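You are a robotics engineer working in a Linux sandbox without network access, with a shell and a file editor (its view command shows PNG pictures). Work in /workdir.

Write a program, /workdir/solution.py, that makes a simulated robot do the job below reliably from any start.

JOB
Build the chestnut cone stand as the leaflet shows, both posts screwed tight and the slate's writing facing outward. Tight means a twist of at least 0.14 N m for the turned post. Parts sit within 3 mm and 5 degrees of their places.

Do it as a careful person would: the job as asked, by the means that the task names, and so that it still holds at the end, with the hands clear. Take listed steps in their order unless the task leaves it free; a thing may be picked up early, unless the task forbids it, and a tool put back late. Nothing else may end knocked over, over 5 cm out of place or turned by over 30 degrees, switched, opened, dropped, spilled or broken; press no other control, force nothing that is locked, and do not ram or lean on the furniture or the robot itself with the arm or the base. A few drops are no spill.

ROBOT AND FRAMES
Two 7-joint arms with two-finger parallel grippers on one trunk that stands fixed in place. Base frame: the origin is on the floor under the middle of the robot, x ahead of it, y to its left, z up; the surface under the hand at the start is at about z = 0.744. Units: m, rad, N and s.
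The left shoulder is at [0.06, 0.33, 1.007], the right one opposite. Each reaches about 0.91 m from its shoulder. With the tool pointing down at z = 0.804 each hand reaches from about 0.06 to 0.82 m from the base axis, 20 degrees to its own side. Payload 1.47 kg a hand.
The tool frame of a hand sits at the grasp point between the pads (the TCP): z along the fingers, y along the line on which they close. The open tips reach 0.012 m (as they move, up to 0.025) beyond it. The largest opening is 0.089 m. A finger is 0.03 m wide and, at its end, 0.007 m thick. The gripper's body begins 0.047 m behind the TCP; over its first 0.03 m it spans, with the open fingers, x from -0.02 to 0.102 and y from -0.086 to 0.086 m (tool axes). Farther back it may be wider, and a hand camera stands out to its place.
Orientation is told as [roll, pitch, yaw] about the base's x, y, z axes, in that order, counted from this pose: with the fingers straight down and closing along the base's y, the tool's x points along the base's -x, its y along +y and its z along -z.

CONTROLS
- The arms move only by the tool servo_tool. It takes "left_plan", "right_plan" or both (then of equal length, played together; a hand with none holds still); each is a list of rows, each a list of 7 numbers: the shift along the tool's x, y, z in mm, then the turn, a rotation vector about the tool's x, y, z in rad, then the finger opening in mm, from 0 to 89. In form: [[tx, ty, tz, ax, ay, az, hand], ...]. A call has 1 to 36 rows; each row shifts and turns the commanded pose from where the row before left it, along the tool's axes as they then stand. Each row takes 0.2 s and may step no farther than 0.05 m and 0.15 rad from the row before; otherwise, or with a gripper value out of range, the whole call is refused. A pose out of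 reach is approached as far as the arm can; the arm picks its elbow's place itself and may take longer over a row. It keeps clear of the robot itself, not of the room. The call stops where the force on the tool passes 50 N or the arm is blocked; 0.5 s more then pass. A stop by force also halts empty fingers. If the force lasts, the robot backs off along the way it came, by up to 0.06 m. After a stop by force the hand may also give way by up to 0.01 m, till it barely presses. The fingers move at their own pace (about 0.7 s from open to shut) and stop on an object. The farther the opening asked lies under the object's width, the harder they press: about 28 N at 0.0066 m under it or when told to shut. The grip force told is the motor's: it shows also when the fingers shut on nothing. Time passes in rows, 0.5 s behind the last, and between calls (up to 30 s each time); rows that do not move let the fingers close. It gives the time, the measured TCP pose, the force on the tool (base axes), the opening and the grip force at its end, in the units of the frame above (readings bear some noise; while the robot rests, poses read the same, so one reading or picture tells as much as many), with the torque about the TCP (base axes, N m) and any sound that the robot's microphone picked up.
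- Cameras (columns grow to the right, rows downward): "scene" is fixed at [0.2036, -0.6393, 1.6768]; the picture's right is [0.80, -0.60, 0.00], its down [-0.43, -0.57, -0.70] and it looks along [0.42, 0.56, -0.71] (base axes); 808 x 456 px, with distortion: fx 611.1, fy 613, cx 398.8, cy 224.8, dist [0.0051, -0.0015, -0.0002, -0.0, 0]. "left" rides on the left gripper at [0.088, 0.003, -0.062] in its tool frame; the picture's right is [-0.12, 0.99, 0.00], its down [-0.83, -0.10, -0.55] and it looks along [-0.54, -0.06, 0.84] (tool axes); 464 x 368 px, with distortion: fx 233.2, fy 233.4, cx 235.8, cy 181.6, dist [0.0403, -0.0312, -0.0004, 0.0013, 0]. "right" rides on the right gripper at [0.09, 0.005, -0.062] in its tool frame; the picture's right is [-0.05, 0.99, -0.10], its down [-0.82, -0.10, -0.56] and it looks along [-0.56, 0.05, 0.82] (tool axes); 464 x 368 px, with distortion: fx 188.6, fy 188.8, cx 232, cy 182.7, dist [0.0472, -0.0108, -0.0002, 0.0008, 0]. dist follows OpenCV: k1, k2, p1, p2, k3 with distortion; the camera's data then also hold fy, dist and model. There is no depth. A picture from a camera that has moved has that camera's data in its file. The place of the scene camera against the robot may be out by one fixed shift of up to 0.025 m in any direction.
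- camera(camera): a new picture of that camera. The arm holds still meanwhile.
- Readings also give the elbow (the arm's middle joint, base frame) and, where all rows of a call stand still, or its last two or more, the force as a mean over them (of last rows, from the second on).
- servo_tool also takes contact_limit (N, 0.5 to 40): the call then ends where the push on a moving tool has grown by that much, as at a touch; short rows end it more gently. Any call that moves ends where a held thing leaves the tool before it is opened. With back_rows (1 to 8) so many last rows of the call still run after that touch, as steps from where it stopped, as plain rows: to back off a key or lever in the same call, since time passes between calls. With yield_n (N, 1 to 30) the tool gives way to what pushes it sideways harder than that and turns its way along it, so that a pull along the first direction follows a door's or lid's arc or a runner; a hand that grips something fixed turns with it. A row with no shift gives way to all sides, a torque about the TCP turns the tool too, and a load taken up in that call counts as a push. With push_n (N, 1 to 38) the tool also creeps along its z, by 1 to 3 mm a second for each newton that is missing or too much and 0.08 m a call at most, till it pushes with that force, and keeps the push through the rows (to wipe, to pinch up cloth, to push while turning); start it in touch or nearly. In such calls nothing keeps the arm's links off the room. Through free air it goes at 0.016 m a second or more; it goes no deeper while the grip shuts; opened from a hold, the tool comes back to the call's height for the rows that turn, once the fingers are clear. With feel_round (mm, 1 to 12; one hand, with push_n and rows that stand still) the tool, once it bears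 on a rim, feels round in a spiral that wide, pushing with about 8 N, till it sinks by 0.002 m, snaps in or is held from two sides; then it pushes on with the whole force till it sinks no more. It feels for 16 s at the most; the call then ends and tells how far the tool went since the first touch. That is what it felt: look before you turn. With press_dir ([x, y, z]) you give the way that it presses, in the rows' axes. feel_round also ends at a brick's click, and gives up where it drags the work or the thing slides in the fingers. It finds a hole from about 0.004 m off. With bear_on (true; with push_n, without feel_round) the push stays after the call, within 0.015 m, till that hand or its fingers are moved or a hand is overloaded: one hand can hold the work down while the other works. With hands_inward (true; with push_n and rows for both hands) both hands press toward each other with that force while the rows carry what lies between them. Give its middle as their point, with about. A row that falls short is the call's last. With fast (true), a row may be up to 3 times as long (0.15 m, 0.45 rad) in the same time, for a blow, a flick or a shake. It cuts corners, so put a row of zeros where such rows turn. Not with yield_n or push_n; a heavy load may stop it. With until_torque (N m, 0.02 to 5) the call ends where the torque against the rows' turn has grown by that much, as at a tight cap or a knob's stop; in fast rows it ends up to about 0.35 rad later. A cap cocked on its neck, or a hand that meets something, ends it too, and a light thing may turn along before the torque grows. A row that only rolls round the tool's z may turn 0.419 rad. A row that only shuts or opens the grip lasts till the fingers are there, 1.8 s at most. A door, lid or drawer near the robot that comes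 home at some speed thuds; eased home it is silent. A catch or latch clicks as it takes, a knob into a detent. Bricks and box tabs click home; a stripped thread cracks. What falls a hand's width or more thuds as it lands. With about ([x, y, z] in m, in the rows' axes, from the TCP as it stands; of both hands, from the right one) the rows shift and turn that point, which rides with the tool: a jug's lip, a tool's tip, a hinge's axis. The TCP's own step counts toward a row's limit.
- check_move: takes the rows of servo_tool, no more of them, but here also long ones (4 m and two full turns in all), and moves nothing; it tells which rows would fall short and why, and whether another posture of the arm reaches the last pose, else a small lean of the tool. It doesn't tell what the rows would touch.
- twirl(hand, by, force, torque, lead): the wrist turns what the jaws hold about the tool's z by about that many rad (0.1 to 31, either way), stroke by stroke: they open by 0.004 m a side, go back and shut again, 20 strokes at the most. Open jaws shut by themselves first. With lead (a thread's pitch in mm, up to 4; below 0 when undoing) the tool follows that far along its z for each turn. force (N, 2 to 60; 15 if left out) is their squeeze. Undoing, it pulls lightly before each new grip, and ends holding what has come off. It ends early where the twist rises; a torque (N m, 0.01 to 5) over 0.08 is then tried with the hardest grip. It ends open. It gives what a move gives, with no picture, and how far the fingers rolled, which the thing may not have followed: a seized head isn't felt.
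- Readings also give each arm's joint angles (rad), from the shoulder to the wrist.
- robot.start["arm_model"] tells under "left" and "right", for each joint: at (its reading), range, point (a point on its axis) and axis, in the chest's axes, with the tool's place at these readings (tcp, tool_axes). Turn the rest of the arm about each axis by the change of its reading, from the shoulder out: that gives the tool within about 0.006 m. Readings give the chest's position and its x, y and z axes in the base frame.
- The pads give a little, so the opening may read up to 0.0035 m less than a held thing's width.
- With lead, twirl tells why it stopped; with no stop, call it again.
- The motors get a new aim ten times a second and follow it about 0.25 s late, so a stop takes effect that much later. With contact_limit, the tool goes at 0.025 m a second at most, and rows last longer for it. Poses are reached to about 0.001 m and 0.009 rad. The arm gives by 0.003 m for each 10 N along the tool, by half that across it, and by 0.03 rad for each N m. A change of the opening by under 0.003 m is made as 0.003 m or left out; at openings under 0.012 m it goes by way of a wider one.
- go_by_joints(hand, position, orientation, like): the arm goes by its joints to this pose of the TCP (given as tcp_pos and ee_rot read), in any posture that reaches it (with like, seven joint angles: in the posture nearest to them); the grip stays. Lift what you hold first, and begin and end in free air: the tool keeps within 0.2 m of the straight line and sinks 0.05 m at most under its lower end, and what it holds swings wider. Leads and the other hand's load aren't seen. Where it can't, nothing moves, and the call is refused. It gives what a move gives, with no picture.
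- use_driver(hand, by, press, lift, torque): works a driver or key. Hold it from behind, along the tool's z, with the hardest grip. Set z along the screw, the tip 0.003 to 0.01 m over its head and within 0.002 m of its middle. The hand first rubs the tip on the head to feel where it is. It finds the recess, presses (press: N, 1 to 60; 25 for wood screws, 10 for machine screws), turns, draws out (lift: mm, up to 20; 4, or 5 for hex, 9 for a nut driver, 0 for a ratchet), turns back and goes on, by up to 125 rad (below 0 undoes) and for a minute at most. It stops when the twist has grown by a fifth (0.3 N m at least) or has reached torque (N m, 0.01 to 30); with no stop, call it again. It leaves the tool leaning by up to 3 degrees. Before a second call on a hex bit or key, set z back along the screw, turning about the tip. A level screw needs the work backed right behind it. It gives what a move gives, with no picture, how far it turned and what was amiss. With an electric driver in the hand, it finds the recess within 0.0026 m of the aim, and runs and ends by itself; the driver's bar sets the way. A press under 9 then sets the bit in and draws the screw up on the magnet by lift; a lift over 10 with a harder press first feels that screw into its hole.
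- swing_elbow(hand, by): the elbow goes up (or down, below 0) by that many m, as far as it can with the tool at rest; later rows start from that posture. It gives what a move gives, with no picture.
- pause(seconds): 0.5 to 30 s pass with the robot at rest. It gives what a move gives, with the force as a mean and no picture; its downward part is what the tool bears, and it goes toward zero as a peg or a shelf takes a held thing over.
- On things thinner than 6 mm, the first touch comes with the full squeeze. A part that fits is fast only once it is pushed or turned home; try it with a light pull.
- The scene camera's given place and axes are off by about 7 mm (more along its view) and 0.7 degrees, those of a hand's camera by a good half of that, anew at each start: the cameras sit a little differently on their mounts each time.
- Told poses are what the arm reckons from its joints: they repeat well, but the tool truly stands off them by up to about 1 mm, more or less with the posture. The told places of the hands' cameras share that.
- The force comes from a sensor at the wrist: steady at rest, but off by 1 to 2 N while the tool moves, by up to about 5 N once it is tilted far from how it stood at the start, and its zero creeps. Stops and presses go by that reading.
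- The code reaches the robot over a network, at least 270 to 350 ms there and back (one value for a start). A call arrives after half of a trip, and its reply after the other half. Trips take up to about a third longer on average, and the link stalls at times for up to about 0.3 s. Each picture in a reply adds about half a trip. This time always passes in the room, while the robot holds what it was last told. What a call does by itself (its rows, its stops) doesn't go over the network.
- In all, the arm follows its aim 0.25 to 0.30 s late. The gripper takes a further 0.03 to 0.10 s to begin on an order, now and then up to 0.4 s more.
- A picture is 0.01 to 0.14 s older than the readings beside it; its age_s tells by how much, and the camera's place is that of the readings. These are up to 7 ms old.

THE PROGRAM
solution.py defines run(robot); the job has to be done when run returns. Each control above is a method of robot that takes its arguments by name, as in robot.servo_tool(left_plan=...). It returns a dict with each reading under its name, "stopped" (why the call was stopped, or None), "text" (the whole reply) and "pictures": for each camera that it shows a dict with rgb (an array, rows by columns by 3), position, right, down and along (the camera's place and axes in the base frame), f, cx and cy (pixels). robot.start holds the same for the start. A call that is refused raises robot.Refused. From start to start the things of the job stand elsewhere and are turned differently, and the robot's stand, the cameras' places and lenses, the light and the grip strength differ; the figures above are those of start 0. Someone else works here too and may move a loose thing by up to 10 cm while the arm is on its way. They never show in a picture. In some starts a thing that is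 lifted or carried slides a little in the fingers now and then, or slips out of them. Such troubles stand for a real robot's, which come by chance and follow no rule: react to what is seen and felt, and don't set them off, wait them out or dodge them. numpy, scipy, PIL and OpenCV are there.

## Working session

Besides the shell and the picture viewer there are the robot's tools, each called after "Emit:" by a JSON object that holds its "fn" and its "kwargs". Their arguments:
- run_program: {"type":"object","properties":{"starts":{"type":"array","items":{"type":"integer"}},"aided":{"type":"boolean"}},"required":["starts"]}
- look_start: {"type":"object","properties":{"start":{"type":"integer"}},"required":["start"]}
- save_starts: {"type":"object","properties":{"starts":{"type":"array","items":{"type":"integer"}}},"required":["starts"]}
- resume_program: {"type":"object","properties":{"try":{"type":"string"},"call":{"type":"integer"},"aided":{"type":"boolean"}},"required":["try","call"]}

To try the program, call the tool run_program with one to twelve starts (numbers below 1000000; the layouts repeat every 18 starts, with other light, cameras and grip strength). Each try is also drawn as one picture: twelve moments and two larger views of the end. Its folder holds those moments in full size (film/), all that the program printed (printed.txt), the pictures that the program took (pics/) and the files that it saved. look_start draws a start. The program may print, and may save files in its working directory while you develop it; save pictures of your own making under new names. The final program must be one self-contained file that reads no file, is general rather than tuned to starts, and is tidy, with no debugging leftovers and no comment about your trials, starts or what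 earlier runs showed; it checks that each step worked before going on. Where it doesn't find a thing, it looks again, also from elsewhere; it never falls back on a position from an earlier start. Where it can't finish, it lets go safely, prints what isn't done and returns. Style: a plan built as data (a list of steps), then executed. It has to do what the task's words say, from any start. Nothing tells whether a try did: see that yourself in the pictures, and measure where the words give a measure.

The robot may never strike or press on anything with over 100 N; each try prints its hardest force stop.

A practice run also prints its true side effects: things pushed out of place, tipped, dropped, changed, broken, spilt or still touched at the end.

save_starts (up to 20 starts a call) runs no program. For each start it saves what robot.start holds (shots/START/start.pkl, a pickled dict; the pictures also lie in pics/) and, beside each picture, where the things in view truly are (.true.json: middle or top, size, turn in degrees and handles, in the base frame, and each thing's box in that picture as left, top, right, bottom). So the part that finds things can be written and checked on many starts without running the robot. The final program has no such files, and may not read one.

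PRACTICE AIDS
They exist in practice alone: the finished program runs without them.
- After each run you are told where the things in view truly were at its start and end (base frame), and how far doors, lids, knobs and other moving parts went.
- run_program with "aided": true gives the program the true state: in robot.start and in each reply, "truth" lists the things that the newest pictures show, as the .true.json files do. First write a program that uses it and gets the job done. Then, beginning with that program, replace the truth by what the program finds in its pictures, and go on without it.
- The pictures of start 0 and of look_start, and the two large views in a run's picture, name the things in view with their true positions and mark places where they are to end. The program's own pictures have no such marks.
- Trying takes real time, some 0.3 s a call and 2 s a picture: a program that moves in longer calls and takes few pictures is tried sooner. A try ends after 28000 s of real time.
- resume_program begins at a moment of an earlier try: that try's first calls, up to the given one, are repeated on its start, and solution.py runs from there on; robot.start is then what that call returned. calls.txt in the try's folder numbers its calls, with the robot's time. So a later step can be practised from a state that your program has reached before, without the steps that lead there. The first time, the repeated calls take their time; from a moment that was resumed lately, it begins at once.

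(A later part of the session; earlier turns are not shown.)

Emit:
{"fn": "run_program", "kwargs": {"starts": [0,1,2,3,4,5,6,7,8,12,14,17], "aided": true}}

```text
start 0: the program ran to its end; ended at 98 s after 56 calls; force stops 0; side effects: none; picture: runs/013_start0/film.png
truly, at the start (base frame, m): marble foot middle [0.563, -0.015, 0.761], turned -133.0 degrees; holed rail middle [0.832, -0.015, 0.751], turned 95.0 degrees; paper cone middle [0.73, 0.222, 0.76], turned 78.0 degrees; paper cone middle [0.736, 0.307, 0.76], turned 88.0 degrees; paper cone middle [0.712, 0.391, 0.76], turned 106.0 degrees; price slate middle [0.829, -0.302, 0.782], turned 88.0 degrees; turned post middle [0.677, -0.335, 0.757], turned 129.0 degrees; turned post middle [0.555, -0.313, 0.757], turned 163.0 degrees
truly, at the end (base frame, m): marble foot middle [0.563, -0.015, 0.761], turned -133.0 degrees; holed rail middle [0.832, -0.015, 0.751], turned 95.0 degrees; paper cone middle [0.73, 0.222, 0.76], turned 78.0 degrees; paper cone middle [0.736, 0.307, 0.76], turned 88.0 degrees; paper cone middle [0.712, 0.391, 0.76], turned 106.0 degrees; price slate middle [0.829, -0.302, 0.782], turned 88.0 degrees; turned post middle [0.677, -0.335, 0.757], turned 129.0 degrees; turned post middle [0.555, -0.313, 0.757], turned 163.0 degrees
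left 60
[-0.24  0.68  0.31  1.59  0.77  1.32 -2.67] [ 0. -0. -0.  0.  0. -0.  0.] 21.0 19.182148933410645
[ 0.86  0.3   0.06  1.81 -0.61  1.06 -2.49] [-0.07  0.    0.08 -0.01 -0.02  0.02  0.01] 26.3 24.75257658958435
[ 0.37  0.45  0.08  1.48  0.25  1.19 -0.27] [ 0.  0. -0. -0.  0.  0.  0.] 30.4 28.68013334274292
[0.36 0.76 0.01 1.02 0.31 1.52 1.23] [ 0.02  0.   -0.04 -0.    0.03  0.01 -0.01] 33.7 32.574294090270996
[ 1.17  0.94  0.08  1.16 -0.97  1.66  2.37] [ 0.03  0.   -0.06 -0.    0.05 -0.02 -0.02] 39.2 37.334065437316895
paper cone 0.7
right 62
[ 0.61  0.29  0.34  1.86 -0.78  1.14 -2.55] [-0.05  0.    0.06 -0.   -0.02  0.01  0.01] 61.7 59.747763872146606
[ 0.13  0.61  0.02  1.37  0.55  1.47 -2.49] [ 0.01 -0.   -0.01  0.01  0.01 -0.   -0.01] 64.8 63.352668046951294
[ 0.14  0.44  0.27  1.53  0.27  1.21 -0.51] [ 0.    0.   -0.01 -0.   -0.    0.    0.  ] 68.6 67.30883312225342
[0.28 0.58 0.06 1.32 0.32 1.31 0.99] [ 0.    0.    0.   -0.01 -0.    0.   -0.  ] 71.9 71.09080791473389
[ 0.85  0.8   0.19  1.09 -0.7   1.57  1.77] [ 0.02 -0.   -0.03  0.    0.02 -0.01 -0.01] 74.7 74.54638195037842
price slate 0.7
price slate 0.2
turned post 0.7
holed rail 0.7
98.0 95.58994150161743

start 1: the program ran to its end; ended at 109 s after 64 calls; force stops 0; side effects: none; picture: runs/013_start1/film.png
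truly, at the start (base frame, m): marble foot middle [0.476, 0.117, 0.746], turned -27.0 degrees; holed rail middle [0.748, 0.066, 0.737], turned -80.0 degrees; paper cone middle [0.641, 0.295, 0.745], turned 114.0 degrees; paper cone middle [0.635, 0.388, 0.745], turned 100.0 degrees; paper cone middle [0.74, -0.289, 0.745], turned -165.0 degrees; price slate middle [0.619, 0.492, 0.764], turned 2.0 degrees; turned post middle [0.54, -0.067, 0.743], turned 53.0 degrees; turned post middle [0.484, -0.177, 0.743], turned -137.0 degrees
truly, at the end (base frame, m): marble foot middle [0.476, 0.117, 0.746], turned -27.0 degrees; holed rail middle [0.748, 0.066, 0.737], turned -80.0 degrees; paper cone middle [0.641, 0.295, 0.745], turned 114.0 degrees; paper cone middle [0.635, 0.388, 0.745], turned 100.0 degrees; paper cone middle [0.74, -0.289, 0.745], turned -165.0 degrees; price slate middle [0.619, 0.492, 0.764], turned 2.0 degrees; turned post middle [0.54, -0.067, 0.743], turned 53.0 degrees; turned post middle [0.484, -0.177, 0.743], turned -137.0 degrees
left 77
[ 0.8  -0.22  0.09  2.48 -0.67  0.84 -2.55] [-0.01 -0.    0.01  0.   -0.   -0.   -0.  ] 23.8 21.10831904411316
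[ 0.64  0.78  0.1   1.02 -0.3   1.82 -1.59] [ 0.    0.   -0.01 -0.    0.   -0.    0.  ] 28.3 26.048538208007812
[ 0.13  0.64  0.08  1.26  0.24  1.68 -0.57] [-0.01 -0.    0.01  0.   -0.01 -0.    0.01] 31.0 29.25398087501526
[ 0.63  0.47  0.18  1.51 -0.36  1.54  1.59] [ 0.01 -0.   -0.02  0.    0.01 -0.01 -0.01] 35.0 33.0322060585022
[ 0.03  0.42 -0.16  1.78  0.69  1.45  2.61] [ 0.01  0.01 -0.01 -0.01  0.    0.01 -0.  ] 40.0 37.50506591796875
price slate 0.7
price slate 0.7
holed rail 0.7
right 54
[ 0.97  0.47  0.23  1.61 -0.69  1.17 -2.37] [-0.02  0.    0.03  0.   -0.01  0.01  0.01] 75.7 74.75158619880676
[ 0.3   0.78  0.16  1.2   0.48  1.43 -2.07] [-0.    0.    0.01 -0.   -0.01  0.    0.  ] 80.8 79.45635342597961
[ 0.47  0.42  0.23  1.6   0.16  1.13 -0.15] [ 0.02 -0.01 -0.02  0.01  0.01 -0.01 -0.01] 84.6 83.08061933517456
[ 0.79  0.18  0.09  1.97 -0.11  0.77  1.77] [ 0.03 -0.   -0.03  0.    0.   -0.   -0.01] 88.3 87.61673498153687
[0.34 0.42 0.18 1.7  0.55 1.04 2.49] [-0. -0.  0.  0.  0.  0. -0.] 90.9 90.25373864173889
turned post 0.7
paper cone 0.7
109.1 104.99207377433777

start 2: the program ran to its end; ended at 109 s after 61 calls; force stops 0; side effects: none; picture: runs/013_start2/film.png
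truly, at the start (base frame, m): marble foot middle [0.594, 0.085, 0.75], turned -10.0 degrees; holed rail middle [0.88, -0.106, 0.739], turned 78.0 degrees; paper cone middle [0.724, 0.271, 0.749], turned 83.0 degrees; paper cone middle [0.71, 0.371, 0.749], turned 73.0 degrees; paper cone middle [0.686, 0.433, 0.749], turned 87.0 degrees; price slate middle [0.747, -0.347, 0.771], turned 114.0 degrees; turned post middle [0.502, -0.284, 0.746], turned -5.0 degrees; turned post middle [0.717, -0.093, 0.746], turned -44.0 degrees
truly, at the end (base frame, m): marble foot middle [0.594, 0.085, 0.75], turned -10.0 degrees; holed rail middle [0.88, -0.106, 0.739], turned 78.0 degrees; paper cone middle [0.724, 0.271, 0.749], turned 83.0 degrees; paper cone middle [0.71, 0.371, 0.749], turned 73.0 degrees; paper cone middle [0.686, 0.433, 0.749], turned 87.0 degrees; price slate middle [0.747, -0.347, 0.771], turned 114.0 degrees; turned post middle [0.502, -0.284, 0.746], turned -5.0 degrees; turned post middle [0.717, -0.093, 0.746], turned -44.0 degrees
left 60
[ 0.49  0.12  0.26  2.12 -0.8   0.8  -2.55] [-0.1   0.01  0.11 -0.   -0.02  0.01  0.01] 24.4 23.872652769088745
[ 0.03  0.63  0.    1.34  0.51  1.4  -2.49] [ 0.01  0.   -0.01 -0.    0.01  0.   -0.  ] 27.6 27.396162033081055
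[ 0.14  0.54  0.14  1.35  0.17  1.39 -0.51] [-0. -0.  0.  0.  0. -0. -0.] 31.5 30.811283349990845
[0.08 0.76 0.16 1.04 0.29 1.58 0.99] [ 0.02  0.   -0.04 -0.01  0.02  0.01 -0.01] 34.8 34.4407844543457
[ 0.69  0.68  0.2   1.26 -0.6   1.5   1.77] [ 0.02  0.   -0.03 -0.    0.01 -0.   -0.01] 37.5 36.84209418296814
paper cone 0.7
right 45
[ 0.58  0.31  0.24  1.85 -0.54  0.66 -1.95] [-0.02  0.    0.02 -0.   -0.01  0.01  0.01] 62.3 56.98189091682434
[ 0.13  0.37  0.24  1.88  0.7   0.71 -1.65] [-0.03  0.    0.03 -0.   -0.02 -0.    0.01] 65.3 59.58456802368164
[0.2  0.72 0.24 1.2  0.32 1.32 0.39] [ 0.    0.   -0.01 -0.01  0.    0.   -0.  ] 69.3 63.223491191864014
[ 1.02  0.52  0.11  1.69 -0.98  1.17  0.81] [-0.01  0.    0.02 -0.   -0.01  0.01  0.01] 74.8 67.97705888748169
[0.55 0.81 0.13 0.9  0.04 1.45 2.25] [ 0.01 -0.   -0.01  0.    0.01 -0.   -0.01] 81.5 73.07283163070679
price slate 0.7
price slate 0.4
turned post 0.7
holed rail 0.55
108.5 94.15404677391052

start 3: the program ran to its end; ended at 102 s after 58 calls; force stops 0; side effects: none; picture: runs/013_start3/film.png
truly, at the start (base frame, m): marble foot middle [0.546, -0.049, 0.75], turned -138.0 degrees; holed rail middle [0.797, -0.119, 0.741], turned 87.0 degrees; paper cone middle [0.684, 0.2, 0.749], turned 108.0 degrees; paper cone middle [0.701, -0.367, 0.749], turned 153.0 degrees; paper cone middle [0.697, 0.3, 0.749], turned -82.0 degrees; price slate middle [0.713, 0.396, 0.769], turned -175.0 degrees; turned post middle [0.546, -0.5, 0.747], turned 97.0 degrees; turned post middle [0.559, -0.292, 0.747], turned 133.0 degrees
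truly, at the end (base frame, m): marble foot middle [0.546, -0.049, 0.75], turned -138.0 degrees; holed rail middle [0.797, -0.119, 0.741], turned 87.0 degrees; paper cone middle [0.684, 0.2, 0.749], turned 108.0 degrees; paper cone middle [0.701, -0.367, 0.749], turned 153.0 degrees; paper cone middle [0.697, 0.3, 0.749], turned -82.0 degrees; price slate middle [0.713, 0.396, 0.769], turned -175.0 degrees; turned post middle [0.546, -0.5, 0.747], turned 97.0 degrees; turned post middle [0.559, -0.292, 0.747], turned 133.0 degrees
left 54
[ 0.2   0.98  0.09  0.83  0.54  1.63 -2.07] [-0.02 -0.    0.04  0.01 -0.03 -0.01  0.01] 23.6 24.27052640914917
[ 0.55  0.14  0.26  2.06 -0.41  0.68 -2.01] [ 0.01 -0.   -0.01  0.   -0.    0.    0.01] 27.7 27.9419949054718
[0.23 0.44 0.13 1.63 0.44 1.12 0.27] [ 0.01 -0.   -0.02 -0.    0.01  0.   -0.01] 31.8 32.38760423660278
[ 0.72  0.37  0.49  1.96 -1.14  1.16  0.99] [ 0.04 -0.01 -0.05 -0.    0.02 -0.01 -0.01] 37.3 37.68131709098816
[0.6  0.54 0.05 1.34 0.03 1.31 2.25] [-0.02  0.    0.03  0.   -0.02 -0.    0.01] 42.6 43.314109563827515
price slate 0.7
price slate 0.7
paper cone 0.7
right 68
[ 0.31  0.13  0.56  2.1  -0.74  0.96 -2.49] [-0.03  0.    0.03 -0.   -0.01  0.01  0.01] 73.7 75.15861678123474
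[-0.    0.46  0.11  1.64  0.55  1.3  -2.49] [-0.01  0.    0.01 -0.   -0.    0.   -0.  ] 76.6 77.83898401260376
[ 0.23  0.35  0.13  1.66  0.24  1.18 -0.45] [ 0.03 -0.   -0.04  0.    0.01  0.   -0.01] 80.5 81.81643199920654
[0.18 0.59 0.13 1.32 0.27 1.4  1.05] [ 0.01  0.   -0.01  0.    0.01  0.   -0.01] 83.7 85.27531290054321
[ 0.89  0.72  0.06  1.21 -0.57  1.55  1.83] [ 0.02 -0.   -0.03 -0.    0.02 -0.01 -0.01] 86.4 88.5729911327362
turned post 0.7
holed rail 0.7
102.2 101.5007894039154

start 4: the program ran to its end; ended at 112 s after 66 calls; force stops 0; side effects: none; picture: runs/013_start4/film.png
truly, at the start (base frame, m): marble foot middle [0.594, 0.032, 0.747], turned 163.0 degrees; holed rail middle [0.824, -0.154, 0.737], turned 71.0 degrees; paper cone middle [0.686, -0.468, 0.746], turned -17.0 degrees; paper cone middle [0.715, 0.228, 0.746], turned 87.0 degrees; paper cone middle [0.715, 0.293, 0.746], turned 93.0 degrees; price slate middle [0.716, 0.142, 0.766], turned 166.0 degrees; turned post middle [0.615, -0.178, 0.743], turned 131.0 degrees; turned post middle [0.702, -0.118, 0.743], turned 9.0 degrees; slate holder middle [0.716, 0.142, 0.739], turned -14.0 degrees
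truly, at the end (base frame, m): marble foot middle [0.594, 0.032, 0.747], turned 163.0 degrees; holed rail middle [0.824, -0.154, 0.737], turned 71.0 degrees; paper cone middle [0.686, -0.468, 0.746], turned -17.0 degrees; paper cone middle [0.715, 0.228, 0.746], turned 87.0 degrees; paper cone middle [0.715, 0.293, 0.746], turned 93.0 degrees; price slate middle [0.716, 0.142, 0.766], turned 166.0 degrees; turned post middle [0.615, -0.178, 0.743], turned 131.0 degrees; turned post middle [0.702, -0.118, 0.743], turned 9.0 degrees
left 59
[ 0.8   0.87  0.11  0.91 -0.56  1.6  -2.19] [-0.01 -0.    0.02  0.   -0.01  0.    0.  ] 22.0 19.770819902420044
[ 0.1   0.33 -0.    1.88  0.75  0.99 -1.95] [-0.02  0.    0.02 -0.   -0.   -0.    0.  ] 26.1 24.28380799293518
[0.08 0.58 0.09 1.41 0.47 1.34 0.03] [ 0.01  0.   -0.02 -0.    0.01  0.01 -0.  ] 29.9 27.722697973251343
[ 0.6   0.21  0.36  2.13 -1.07  0.96  0.75] [ 0.02 -0.   -0.02  0.   -0.   -0.    0.01] 35.4 32.810776710510254
[0.1  0.62 0.07 1.35 0.51 1.34 2.25] [ 0.02  0.   -0.02 -0.    0.01  0.01 -0.01] 40.9 38.06305694580078
price slate 0.7
price slate 0.7
paper cone 0.7
right 48
[ 0.48  0.24  0.28  1.93 -0.53  0.78 -2.01] [-0.03  0.    0.03  0.   -0.01  0.    0.  ] 77.0 70.73518824577332
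[ 0.27  0.37 -0.07  1.84  0.82  1.01 -1.83] [-0.03 -0.    0.04  0.01 -0.01 -0.01  0.01] 80.1 73.30331182479858
[0.24 0.58 0.02 1.42 0.58 1.25 0.15] [-0.01  0.    0.01 -0.01 -0.01  0.    0.  ] 83.8 77.01940631866455
[ 0.81  0.34  0.23  1.96 -1.01  0.97  0.81] [ 0.   -0.   -0.01  0.01  0.   -0.01 -0.  ] 89.5 81.70242667198181
[0.55 0.59 0.05 1.28 0.   1.22 2.19] [ 0.01  0.   -0.01 -0.    0.01 -0.   -0.  ] 92.6 84.26294922828674
turned post 0.7
holed rail 0.7
111.4 98.64911937713623

start 5: the program ran to its end; ended at 117 s after 66 calls; force stops 0; side effects: none; picture: runs/013_start5/film.png
truly, at the start (base frame, m): marble foot middle [0.617, 0.105, 0.76], turned -63.0 degrees; holed rail middle [0.836, 0.041, 0.751], turned 83.0 degrees; paper cone middle [0.679, 0.32, 0.76], turned 78.0 degrees; paper cone middle [0.686, 0.521, 0.76], turned 83.0 degrees; paper cone middle [0.765, -0.289, 0.76], turned 11.0 degrees; price slate middle [0.69, 0.39, 0.779], turned -176.0 degrees; turned post middle [0.597, -0.248, 0.757], turned -87.0 degrees; turned post middle [0.864, -0.181, 0.757], turned 51.0 degrees; slate holder middle [0.69, 0.39, 0.753], turned 4.0 degrees
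truly, at the end (base frame, m): marble foot middle [0.617, 0.105, 0.76], turned -63.0 degrees; holed rail middle [0.836, 0.041, 0.751], turned 83.0 degrees; paper cone middle [0.679, 0.32, 0.76], turned 78.0 degrees; paper cone middle [0.686, 0.521, 0.76], turned 83.0 degrees; paper cone middle [0.765, -0.289, 0.76], turned 11.0 degrees; price slate middle [0.69, 0.39, 0.779], turned -176.0 degrees; turned post middle [0.597, -0.248, 0.757], turned -87.0 degrees; turned post middle [0.864, -0.181, 0.757], turned 51.0 degrees
left 65
[-0.33  0.65  0.09  1.7   1.01  1.38 -2.37] [-0.01  0.    0.01 -0.   -0.   -0.   -0.  ] 24.9 23.766881465911865
[ 0.6   0.75  0.18  1.09 -0.53  1.59 -2.25] [-0.01 -0.    0.01  0.   -0.01  0.    0.  ] 30.6 29.531664609909058
[ 0.28  0.45  0.13  1.48 -0.05  1.17 -0.39] [ 0.03 -0.   -0.04  0.    0.02 -0.   -0.01] 34.4 33.13683605194092
[0.04 0.78 0.03 1.04 0.4  1.59 2.25] [ 0.03 -0.   -0.05  0.01  0.03  0.   -0.01] 39.0 37.11532974243164
[ 0.85  0.66  0.23  1.69 -1.17  1.5   2.37] [ 0.03 -0.   -0.04 -0.    0.02 -0.01 -0.  ] 44.9 42.65653419494629
price slate 0.7
price slate 0.7
holed rail 0.7
right 40
[ 0.71  0.74  0.38  1.18 -0.76  1.3  -2.61] [-0.01  0.01  0.03 -0.01 -0.02  0.01  0.01] 87.5 78.47248578071594
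[ 0.39  0.5   0.24  1.51  0.06  0.89 -1.83] [-0.02  0.    0.03 -0.   -0.02  0.    0.02] 90.0 80.66606736183167
[ 0.33  0.48  0.14  1.59  0.44  0.87 -0.51] [-0.   -0.    0.    0.   -0.   -0.    0.01] 93.3 83.60216546058655
[ 0.78  0.56  0.35  1.66 -1.15  1.12  0.81] [ 0.02 -0.   -0.02  0.    0.01 -0.    0.  ] 99.0 88.30702137947083
[ 0.61  0.5   0.13  1.48 -0.19  0.96  1.65] [ 0. -0. -0.  0.  0. -0.  0.] 101.8 90.59189033508301
turned post 0.7
paper cone 0.7
116.5 101.86581659317017

start 6: the program ran to its end; ended at 112 s after 69 calls; force stops 0; side effects: none; picture: runs/013_start6/film.png
truly, at the start (base frame, m): marble foot middle [0.595, -0.037, 0.76], turned 52.0 degrees; holed rail middle [0.751, -0.117, 0.75], turned 76.0 degrees; paper cone middle [0.729, 0.195, 0.759], turned 94.0 degrees; paper cone middle [0.699, 0.279, 0.759], turned 88.0 degrees; paper cone middle [0.721, 0.373, 0.759], turned 95.0 degrees; price slate middle [0.809, -0.38, 0.78], turned 113.0 degrees; turned post middle [0.683, -0.367, 0.756], turned 179.0 degrees; turned post middle [0.546, -0.356, 0.756], turned -64.0 degrees
truly, at the end (base frame, m): marble foot middle [0.595, -0.037, 0.76], turned 52.0 degrees; holed rail middle [0.751, -0.117, 0.75], turned 76.0 degrees; paper cone middle [0.729, 0.195, 0.759], turned 94.0 degrees; paper cone middle [0.699, 0.279, 0.759], turned 88.0 degrees; paper cone middle [0.721, 0.373, 0.759], turned 95.0 degrees; price slate middle [0.809, -0.38, 0.78], turned 113.0 degrees; turned post middle [0.683, -0.367, 0.756], turned 179.0 degrees; turned post middle [0.546, -0.356, 0.756], turned -64.0 degrees
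left 51
[ 0.09  0.49 -0.09  1.93  1.23  1.2  -2.25] [-0.01 -0.    0.01 -0.   -0.   -0.   -0.  ] 23.3 22.407133102416992
[ 0.62  0.21  0.12  1.92 -0.39  0.77 -2.07] [ 0.03 -0.   -0.04  0.    0.01 -0.   -0.01] 28.9 27.654130935668945
[0.28 0.57 0.01 1.39 0.54 1.23 0.27] [ 0.01 -0.   -0.01 -0.    0.01  0.    0.  ] 33.0 31.43668222427368
[ 1.22  1.14 -0.07  0.82 -0.87  1.67  2.19] [ 0.03  0.   -0.07 -0.    0.06 -0.02 -0.02] 39.9 37.634446144104004
[ 0.57  0.69  0.02  1.08 -0.    1.37  2.25] [ 0.01  0.   -0.01 -0.    0.01  0.   -0.01] 44.6 41.376460790634155
paper cone 0.7
right 61
[ 0.65  0.23  0.17  1.95 -0.71  0.87 -2.61] [-0.01 -0.    0.01  0.   -0.01  0.   -0.  ] 65.9 59.35393524169922
[ 0.02  0.65  0.13  1.33  0.49  1.32 -2.43] [-0.02  0.    0.03 -0.   -0.01 -0.    0.01] 68.9 62.15986514091492
[ 0.21  0.56  0.15  1.3   0.14  1.37 -0.45] [ 0.01  0.   -0.02 -0.01  0.01  0.01 -0.  ] 72.6 65.12831258773804
[-0.25  0.03  0.53  2.22  0.68  0.68  0.63] [ 0.05 -0.   -0.05  0.   -0.    0.    0.  ] 76.6 68.86905193328857
[ 1.01  0.74  0.15  1.49 -0.97  1.5   2.31] [ 0.02 -0.   -0.02 -0.    0.01 -0.   -0.01] 83.2 74.21829509735107
price slate 0.7
price slate 0.3
turned post 0.7
holed rail 0.7
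111.4 96.11562776565552

start 7: the program ran to its end; ended at 111 s after 64 calls; force stops 0; side effects: none; picture: runs/013_start7/film.png
truly, at the start (base frame, m): marble foot middle [0.685, -0.004, 0.76], turned -78.0 degrees; holed rail middle [0.856, 0.087, 0.75], turned -91.0 degrees; paper cone middle [0.676, 0.288, 0.76], turned 101.0 degrees; paper cone middle [0.67, 0.38, 0.76], turned 95.0 degrees; paper cone middle [0.672, 0.493, 0.76], turned 82.0 degrees; price slate middle [0.856, -0.176, 0.78], turned 96.0 degrees; turned post middle [0.612, -0.222, 0.757], turned -170.0 degrees; turned post middle [0.566, -0.349, 0.757], turned -71.0 degrees
truly, at the end (base frame, m): marble foot middle [0.685, -0.004, 0.76], turned -78.0 degrees; holed rail middle [0.856, 0.087, 0.75], turned -91.0 degrees; paper cone middle [0.676, 0.288, 0.76], turned 101.0 degrees; paper cone middle [0.67, 0.38, 0.76], turned 95.0 degrees; paper cone middle [0.672, 0.493, 0.76], turned 82.0 degrees; price slate middle [0.856, -0.176, 0.78], turned 96.0 degrees; turned post middle [0.612, -0.222, 0.757], turned -170.0 degrees; turned post middle [0.566, -0.349, 0.757], turned -71.0 degrees
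left 44
[ 0.43  0.41  0.21  1.66 -0.42  0.89 -2.25] [-0.02  0.    0.02 -0.   -0.    0.01  0.  ] 19.9 18.571279048919678
[-0.06  0.81  0.    1.41  1.09  1.37 -2.13] [ 0.02  0.   -0.03 -0.    0.02  0.01 -0.01] 26.2 24.37181520462036
[0.26 0.59 0.17 1.35 0.16 0.99 0.39] [ 0.   -0.   -0.    0.01  0.   -0.01 -0.  ] 33.1 30.42372441291809
[ 0.59  0.42  0.26  1.85 -1.11  0.8   0.69] [ 0.02 -0.   -0.02 -0.    0.01 -0.   -0.  ] 36.1 33.35573863983154
[ 0.98  1.09  0.14  0.92 -1.15  1.56  2.13] [ 0.03 -0.01 -0.06  0.    0.05 -0.02 -0.01] 42.9 39.116801500320435
holed rail 0.7
paper cone 0.7
right 46
[ 0.39  0.33  0.21  1.8  -0.39  0.62 -2.25] [-0.02  0.    0.02  0.   -0.02  0.    0.01] 75.5 69.5536277294159
[-0.02  0.71 -0.04  1.53  1.12  1.18 -2.13] [ 0.01  0.   -0.02 -0.01  0.01  0.01 -0.  ] 81.1 75.26354432106018
[0.34 0.65 0.05 1.17 0.12 1.26 0.45] [ 0.01  0.   -0.02 -0.    0.01 -0.   -0.  ] 87.8 81.73121070861816
[ 0.75  0.41  0.14  1.82 -1.09  1.    0.75] [ 0.03 -0.   -0.03  0.    0.01 -0.01 -0.01] 90.8 85.14122819900513
[ 1.11  1.18 -0.2   0.73 -0.71  1.61  2.01] [-0.02  0.    0.05 -0.01 -0.05  0.02  0.01] 96.1 90.18517088890076
price slate 0.7
turned post 0.7
111.0 103.53590059280396

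start 8: the program ran to its end; ended at 95 s after 54 calls; force stops 0; side effects: none; picture: runs/013_start8/film.png
truly, at the start (base frame, m): marble foot middle [0.496, -0.111, 0.755], turned -170.0 degrees; holed rail middle [0.731, -0.021, 0.745], turned 90.0 degrees; paper cone middle [0.708, 0.38, 0.754], turned -87.0 degrees; paper cone middle [0.688, 0.302, 0.754], turned 72.0 degrees; paper cone middle [0.654, -0.32, 0.754], turned 5.0 degrees; price slate middle [0.712, 0.223, 0.775], turned -25.0 degrees; turned post middle [0.483, -0.441, 0.751], turned 82.0 degrees; turned post middle [0.484, -0.316, 0.751], turned -179.0 degrees
truly, at the end (base frame, m): marble foot middle [0.496, -0.111, 0.755], turned -170.0 degrees; holed rail middle [0.731, -0.021, 0.745], turned 90.0 degrees; paper cone middle [0.708, 0.38, 0.754], turned -87.0 degrees; paper cone middle [0.688, 0.302, 0.754], turned 72.0 degrees; paper cone middle [0.654, -0.32, 0.754], turned 5.0 degrees; price slate middle [0.712, 0.223, 0.775], turned -25.0 degrees; turned post middle [0.483, -0.441, 0.751], turned 82.0 degrees; turned post middle [0.484, -0.316, 0.751], turned -179.0 degrees
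left 50
[ 0.84  0.49  0.36  1.57 -0.7   1.25 -2.31] [-0.01 -0.    0.01  0.   -0.01  0.    0.  ] 22.4 20.934383869171143
[ 0.26  0.43  0.15  1.73  0.67  1.09 -2.25] [-0.01 -0.    0.01  0.   -0.   -0.    0.01] 25.5 23.814922094345093
[ 0.51  0.44  0.15  1.56  0.2   1.09 -0.09] [ 0.   -0.   -0.01  0.    0.01 -0.   -0.01] 29.4 28.204498052597046
[ 0.78  0.38  0.38  1.78 -0.76  1.06 -0.03] [ 0.01  0.   -0.01 -0.    0.    0.   -0.  ] 32.2 30.825060606002808
[ 0.75  0.22  0.1   1.9  -0.2   0.81  1.89] [-0.03  0.    0.04 -0.   -0.01  0.    0.01] 35.9 34.29858374595642
price slate 0.7
price slate 0.7
right 73
[ 0.08  0.08  0.74  2.05 -0.56  1.18 -1.23] [ 0.1  -0.01 -0.11  0.01  0.01 -0.01 -0.01] 57.2 53.5473747253418
[ 0.05 -0.26 -0.03  2.55  0.76  0.86 -1.23] [ 0.01  0.   -0.   -0.   -0.   -0.    0.  ] 61.0 56.45434927940369
[0.1  0.32 0.07 1.69 0.39 1.37 0.87] [ 0.04  0.   -0.05 -0.01  0.01  0.01 -0.01] 64.8 60.16033458709717
[ 0.86  0.46  0.18  1.67 -0.6   1.5   1.17] [-0.01  0.    0.01 -0.   -0.    0.    0.  ] 67.4 62.54227685928345
[ 0.04  0.44 -0.14  1.71  0.66  1.4   2.73] [ 0.04  0.01 -0.04 -0.01  0.01  0.01 -0.  ] 72.7 67.01587963104248
turned post 0.7
holed rail 0.7
paper cone 0.7
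95.1 84.03207755088806

start 12: the program ran to its end; ended at 110 s after 64 calls; force stops 0; side effects: none; picture: runs/013_start12/film.png
truly, at the start (base frame, m): marble foot middle [0.566, -0.109, 0.758], turned 149.0 degrees; holed rail middle [0.819, -0.147, 0.747], turned 84.0 degrees; paper cone middle [0.669, 0.082, 0.757], turned 90.0 degrees; paper cone middle [0.69, 0.198, 0.757], turned 101.0 degrees; paper cone middle [0.691, 0.288, 0.757], turned 105.0 degrees; price slate middle [0.698, -0.511, 0.779], turned 104.0 degrees; turned post middle [0.584, -0.389, 0.754], turned -4.0 degrees; turned post middle [0.464, -0.521, 0.754], turned 28.0 degrees
truly, at the end (base frame, m): marble foot middle [0.566, -0.109, 0.758], turned 149.0 degrees; holed rail middle [0.819, -0.147, 0.747], turned 84.0 degrees; paper cone middle [0.669, 0.082, 0.757], turned 90.0 degrees; paper cone middle [0.69, 0.198, 0.757], turned 101.0 degrees; paper cone middle [0.691, 0.288, 0.757], turned 105.0 degrees; price slate middle [0.698, -0.511, 0.779], turned 104.0 degrees; turned post middle [0.584, -0.389, 0.754], turned -4.0 degrees; turned post middle [0.464, -0.521, 0.754], turned 28.0 degrees
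left 50
[ 0.32  0.5  -0.17  1.95  1.44  1.14 -2.43] [-0.03 -0.    0.03  0.   -0.01 -0.01 -0.  ] 21.5 20.878018617630005
[ 0.62  0.39  0.3   1.69 -0.45  0.89 -2.07] [ 0.04 -0.   -0.04  0.    0.02 -0.   -0.02] 27.4 26.207972764968872
[0.36 0.52 0.07 1.53 0.49 1.05 0.21] [ 0.01 -0.   -0.01  0.    0.01 -0.   -0.  ] 31.4 29.919339895248413
[ 1.07  0.45  0.07  1.77 -1.01  1.03  0.75] [ 0.    0.   -0.   -0.    0.   -0.01 -0.  ] 37.7 35.48334002494812
[ 0.68  0.76  0.07  0.98 -0.05  1.45  2.25] [ 0.01 -0.01 -0.02  0.01  0.02 -0.01 -0.01] 41.0 38.7964084148407
paper cone 0.7
right 70
[ 0.6   0.9   0.56  1.09 -0.91  1.85 -2.73] [ 0.01 -0.01 -0.02  0.01  0.02 -0.01 -0.01] 62.1 58.66100263595581
[ 0.59  0.21  0.1   1.89 -0.42  1.01 -1.53] [-0.04 -0.    0.04  0.   -0.01  0.    0.  ] 67.3 63.38900971412659
[ 0.19  0.35  0.03  1.65  0.24  1.16 -0.69] [-0.   -0.    0.01  0.   -0.01 -0.    0.  ] 70.5 66.091628074646
[ 0.67  0.73  0.06  1.09 -0.43  1.69  1.41] [ 0.01 -0.   -0.01 -0.    0.01 -0.   -0.  ] 74.3 69.62593579292297
[ 0.15  0.8  -0.39  1.18  0.87  1.79  2.67] [-0.03 -0.01  0.05  0.   -0.03 -0.02  0.01] 79.5 74.18198251724243
price slate 0.7
price slate 0.7
turned post 0.7
holed rail 0.7
109.9 97.97938919067383

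start 14: the program ran to its end; ended at 101 s after 57 calls; force stops 0; side effects: none; picture: runs/013_start14/film.png
truly, at the start (base frame, m): marble foot middle [0.585, -0.015, 0.758], turned -20.0 degrees; holed rail middle [0.864, -0.049, 0.748], turned -93.0 degrees; paper cone middle [0.67, 0.229, 0.757], turned 89.0 degrees; paper cone middle [0.657, 0.321, 0.757], turned 84.0 degrees; paper cone middle [0.636, 0.43, 0.757], turned 110.0 degrees; price slate middle [0.772, -0.327, 0.78], turned 97.0 degrees; turned post middle [0.659, -0.278, 0.755], turned 107.0 degrees; turned post middle [0.521, -0.319, 0.755], turned 66.0 degrees
truly, at the end (base frame, m): marble foot middle [0.585, -0.015, 0.758], turned -20.0 degrees; holed rail middle [0.864, -0.049, 0.748], turned -93.0 degrees; paper cone middle [0.67, 0.229, 0.757], turned 89.0 degrees; paper cone middle [0.657, 0.321, 0.757], turned 84.0 degrees; paper cone middle [0.636, 0.43, 0.757], turned 110.0 degrees; price slate middle [0.772, -0.327, 0.78], turned 97.0 degrees; turned post middle [0.659, -0.278, 0.755], turned 107.0 degrees; turned post middle [0.521, -0.319, 0.755], turned 66.0 degrees
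left 52
[ 0.48  0.52  0.18  1.36 -0.18  1.18 -2.55] [-0.04  0.    0.05  0.   -0.03  0.    0.01] 23.8 21.583828926086426
[ 0.06  0.34  0.14  1.86  0.67  0.95 -1.89] [-0.03  0.01  0.03 -0.   -0.01 -0.    0.01] 27.2 25.11778211593628
[0.09 0.55 0.17 1.45 0.48 1.31 0.03] [ 0.01 -0.   -0.01 -0.    0.01  0.    0.  ] 31.0 29.25551199913025
[ 0.73  0.26  0.31  2.01 -0.97  1.04  0.63] [-0.  0.  0. -0.  0. -0. -0.] 35.0 32.833269119262695
[ 0.87  0.49  0.04  1.52 -0.49  1.15  2.61] [-0.01 -0.    0.01  0.   -0.   -0.    0.  ] 38.9 36.44331359863281
paper cone 0.7
right 58
[ 0.02  0.52 -0.14  1.89  1.2   1.37 -2.37] [-0.02 -0.    0.03  0.   -0.01 -0.01  0.01] 61.0 55.210673093795776
[ 0.3   0.13  0.38  2.05 -0.38  0.8  -2.19] [ 0.08 -0.   -0.08  0.    0.01 -0.   -0.01] 66.6 59.70869779586792
[0.11 0.47 0.13 1.59 0.54 1.09 0.09] [ 0.02  0.   -0.03 -0.    0.02  0.01 -0.01] 70.8 63.37689018249512
[ 0.79  0.71  0.11  1.19 -0.51  1.4   0.15] [-0. -0.  0.  0.  0. -0. -0.] 73.5 66.03382921218872
[ 1.17  0.84 -0.02  1.37 -1.    1.52  2.31] [ 0.01 -0.   -0.01  0.    0.01 -0.01 -0.  ] 79.8 71.13686180114746
price slate 0.7
price slate 0.4
turned post 0.7
101.0 87.88165211677551

start 17: the program ran to its end; ended at 104 s after 62 calls; force stops 0; side effects: none; picture: runs/013_start17/film.png
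truly, at the start (base frame, m): marble foot middle [0.582, -0.099, 0.761], turned -128.0 degrees; holed rail middle [0.847, -0.148, 0.751], turned -110.0 degrees; paper cone middle [0.707, 0.152, 0.76], turned 99.0 degrees; paper cone middle [0.706, 0.223, 0.76], turned 102.0 degrees; paper cone middle [0.725, 0.337, 0.76], turned 89.0 degrees; price slate middle [0.865, -0.399, 0.78], turned 64.0 degrees; turned post middle [0.715, -0.384, 0.757], turned 100.0 degrees; turned post middle [0.489, -0.353, 0.757], turned 132.0 degrees
truly, at the end (base frame, m): marble foot middle [0.582, -0.099, 0.761], turned -128.0 degrees; holed rail middle [0.847, -0.148, 0.751], turned -110.0 degrees; paper cone middle [0.707, 0.152, 0.76], turned 99.0 degrees; paper cone middle [0.706, 0.223, 0.76], turned 102.0 degrees; paper cone middle [0.725, 0.337, 0.76], turned 89.0 degrees; price slate middle [0.865, -0.399, 0.78], turned 64.0 degrees; turned post middle [0.715, -0.384, 0.757], turned 100.0 degrees; turned post middle [0.489, -0.353, 0.757], turned 132.0 degrees
left 53
[ 0.12  0.52  0.03  1.91  1.34  1.09 -2.37] [-0.01  0.    0.01  0.   -0.   -0.01  0.  ] 26.2 23.47720956802368
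[ 0.71  0.38  0.15  1.7  -0.36  0.87 -2.13] [-0.02  0.    0.03 -0.   -0.02  0.01  0.01] 32.0 28.595283031463623
[0.26 0.57 0.18 1.45 0.43 1.07 0.27] [-0.  0.  0. -0.  0.  0.  0.] 36.2 32.76185607910156
[ 0.8   0.48  0.36  1.76 -1.14  1.08  0.81] [ 0.04  0.   -0.04 -0.01  0.02 -0.   -0.01] 41.7 37.85877823829651
[ 0.65  0.82  0.08  0.87 -0.07  1.49  2.25] [-0.01  0.01  0.01 -0.02 -0.01  0.01  0.  ] 44.9 40.53589701652527
paper cone 0.7
right 62
[ 0.71  0.89  0.34  1.02 -0.81  1.72 -2.79] [ 0.   -0.   -0.01  0.    0.01 -0.   -0.  ] 65.6 60.29497504234314
[ 0.42  0.23  0.28  1.86 -0.57  1.03 -1.41] [ 0.03 -0.   -0.03  0.01  0.   -0.01 -0.  ] 69.4 63.879530906677246
[ 0.18  0.4   0.08  1.54  0.15  1.27 -0.57] [ 0.01 -0.   -0.01  0.    0.   -0.    0.  ] 71.9 66.56559133529663
[ 0.35 -0.13  0.21  2.39 -0.35  0.56  1.65] [ 0.01  0.   -0.01  0.   -0.01 -0.    0.01] 76.0 69.98823738098145
[ 0.14  0.85 -0.4   1.12  0.94  1.73  2.73] [-0.01 -0.    0.02  0.   -0.02 -0.01  0.01] 80.1 74.05283570289612
price slate 0.7
turned post 0.7
holed rail 0.7
104.2 93.20956754684448
```

```bash
ls /workdir/runs
```

```text
002_start0
004_start2
005_start16
006_start16
007_start16
008_start16
009_start16
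010_start16
011_start16
012_start16
013_start0
013_start1
013_start12
013_start14
013_start17
013_start2
013_start3
013_start4
013_start5
013_start6
013_start7
013_start8
```

```bash
cd /workdir && cat > dev/v1.py <<'EOF'
import pickle,cv2,numpy as np,sys
S=[0,1,2,3,4,5,6,7,8,12,14,17]
ims=[]
for s in S:
    log=pickle.load(open(f'runs/013_start{s}/log.pkl','rb'))
    sv=[e for e in log if e['tag']=='survey']
    for e in (sv[1],sv[3]):
        ims.append(cv2.resize(e['pic']['rgb'][...,::-1],None,fx=.68,fy=.68,interpolation=cv2.INTER_AREA))
cv2.imwrite('pics/m.png',np.vstack([np.hstack(ims[i:i+6]) for i in range(0,24,6)]))
print(e['pic'].keys())
EOF
python3 dev/v1.py
```

```text
dict_keys(['position', 'right', 'down', 'along', 'f', 'cx', 'cy', 'fy', 'dist', 'model', 'age_s', 'rgb'])
```

View /workdir/pics/m.png

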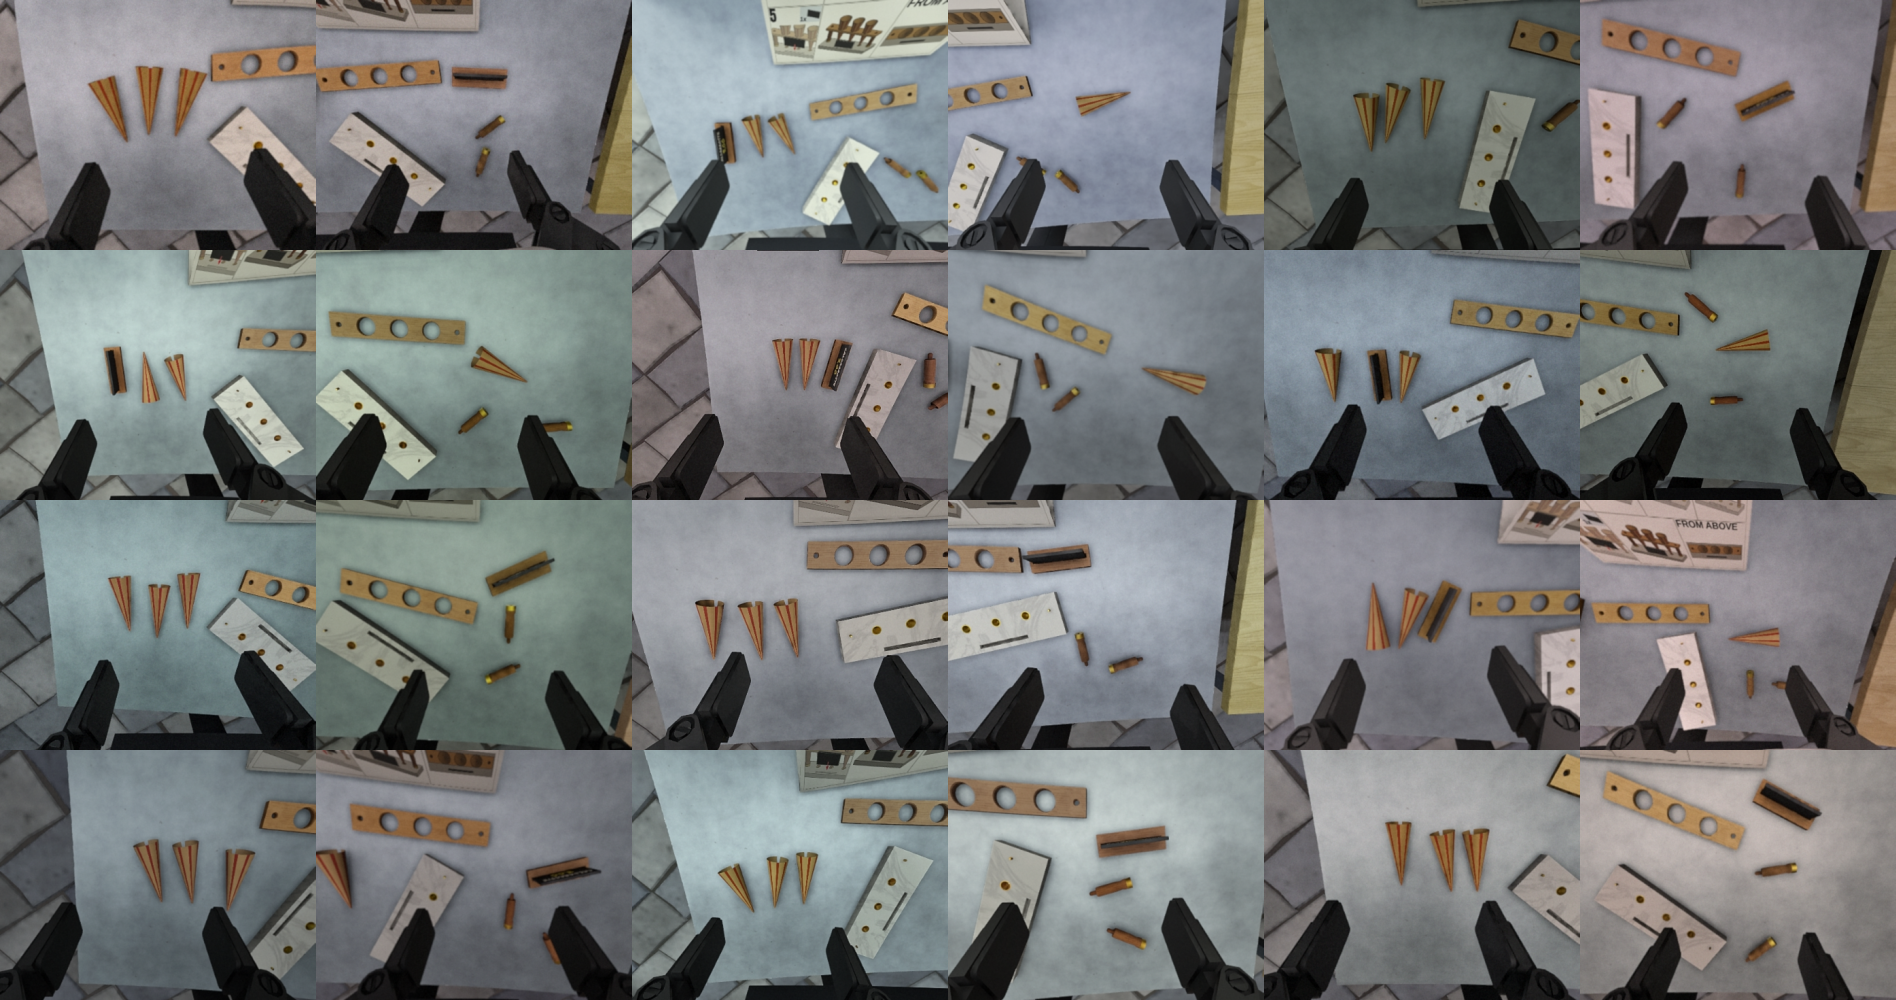

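```bash
cd /workdir && cat > dev/v2.py <<'EOF'
import pickle,cv2,numpy as np,sys
ims=[]
for s,k in [(1,0),(2,0),(4,1),(6,1),(12,1),(17,1)]:
    log=pickle.load(open(f'runs/013_start{s}/log.pkl','rb'))
    sv=[e for e in log if e['tag']=='survey']; h=sv[1+2*k]['hand']
    print(s,[ (np.median(e['pic']['rgb'].reshape(-1,3)/(1+e['pic']['rgb'].reshape(-1,3).mean(1,keepdims=True)),0).round(2).tolist(),int(np.median(e['pic']['rgb']))) for e in log if e['hand']==h][:8])
    t=np.median(sv[1+2*k]['pic']['rgb'].reshape(-1,3),0); t/=t.mean()
    for e in (sv[1+2*k],[e for e in log if e['hand']==h and e['tag'] not in('cal','survey','start')][0]):
        rgb=cv2.GaussianBlur(e['pic']['rgb'].astype(np.float32),(0,0),0.6)/t
        w=(rgb[...,0]-rgb[...,2])/(rgb[...,0]+rgb[...,2]+15); L=rgb.max(2)/np.median(rgb)
        ims+= [rgb[...,::-1].clip(0,255).astype(np.uint8),cv2.applyColorMap((w*500).clip(0,255).astype(np.uint8),cv2.COLORMAP_TURBO),cv2.applyColorMap((L*255).clip(0,255).astype(np.uint8),cv2.COLORMAP_TURBO)]
ims=[cv2.resize(i,None,fx=.68,fy=.68,interpolation=cv2.INTER_AREA)[:190] for i in ims]
cv2.imwrite('pics/m.png',np.vstack([np.hstack(ims[i:i+6]) for i in range(0,36,6)]))
EOF
python3 dev/v2.py
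```

```text
1 [([0.93, 1.01, 1.05], 168), ([0.93, 1.01, 1.04], 163), ([0.92, 1.01, 1.05], 165), ([0.92, 1.01, 1.05], 167), ([0.93, 1.01, 1.02], 160), ([0.92, 1.01, 1.03], 148), ([0.92, 1.01, 1.05], 178), ([0.92, 1.01, 1.05], 169)]
2 [([0.93, 1.03, 1.01], 90), ([0.94, 1.02, 0.99], 99), ([0.93, 1.03, 1.01], 90), ([0.94, 1.03, 0.95], 87), ([0.93, 1.03, 1.01], 90), ([0.93, 1.03, 1.0], 82), ([0.95, 1.03, 0.95], 74), ([0.93, 1.03, 1.01], 89)]
4 [([0.94, 0.99, 1.04], 129), ([0.95, 0.99, 1.04], 128), ([0.94, 0.99, 1.04], 122), ([0.95, 1.0, 1.01], 125), ([0.94, 0.99, 1.04], 116), ([0.95, 0.99, 1.0], 104), ([0.95, 1.0, 1.03], 119), ([0.95, 0.99, 1.03], 131)]
6 [([0.93, 1.05, 0.99], 119), ([0.94, 1.05, 0.98], 124), ([0.93, 1.06, 0.99], 115), ([0.94, 1.05, 0.95], 104), ([0.93, 1.05, 0.99], 122), ([0.93, 1.05, 0.98], 101), ([0.94, 1.04, 0.98], 98), ([0.93, 1.05, 0.99], 105)]
12 [([0.96, 0.98, 1.03], 110), ([0.97, 0.98, 1.03], 114), ([0.96, 0.98, 1.03], 107), ([1.0, 0.98, 0.96], 102), ([1.0, 0.98, 0.96], 91), ([0.96, 0.98, 1.03], 100), ([0.96, 0.98, 1.03], 99), ([0.96, 0.98, 1.03], 109)]
17 [([1.03, 0.98, 0.96], 128), ([1.03, 0.98, 0.96], 154), ([1.03, 0.98, 0.96], 142), ([1.03, 0.98, 0.96], 149), ([1.04, 0.98, 0.94], 132), ([1.03, 0.98, 0.96], 134), ([1.03, 0.98, 0.96], 152), ([1.03, 0.98, 0.96], 139)]
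```

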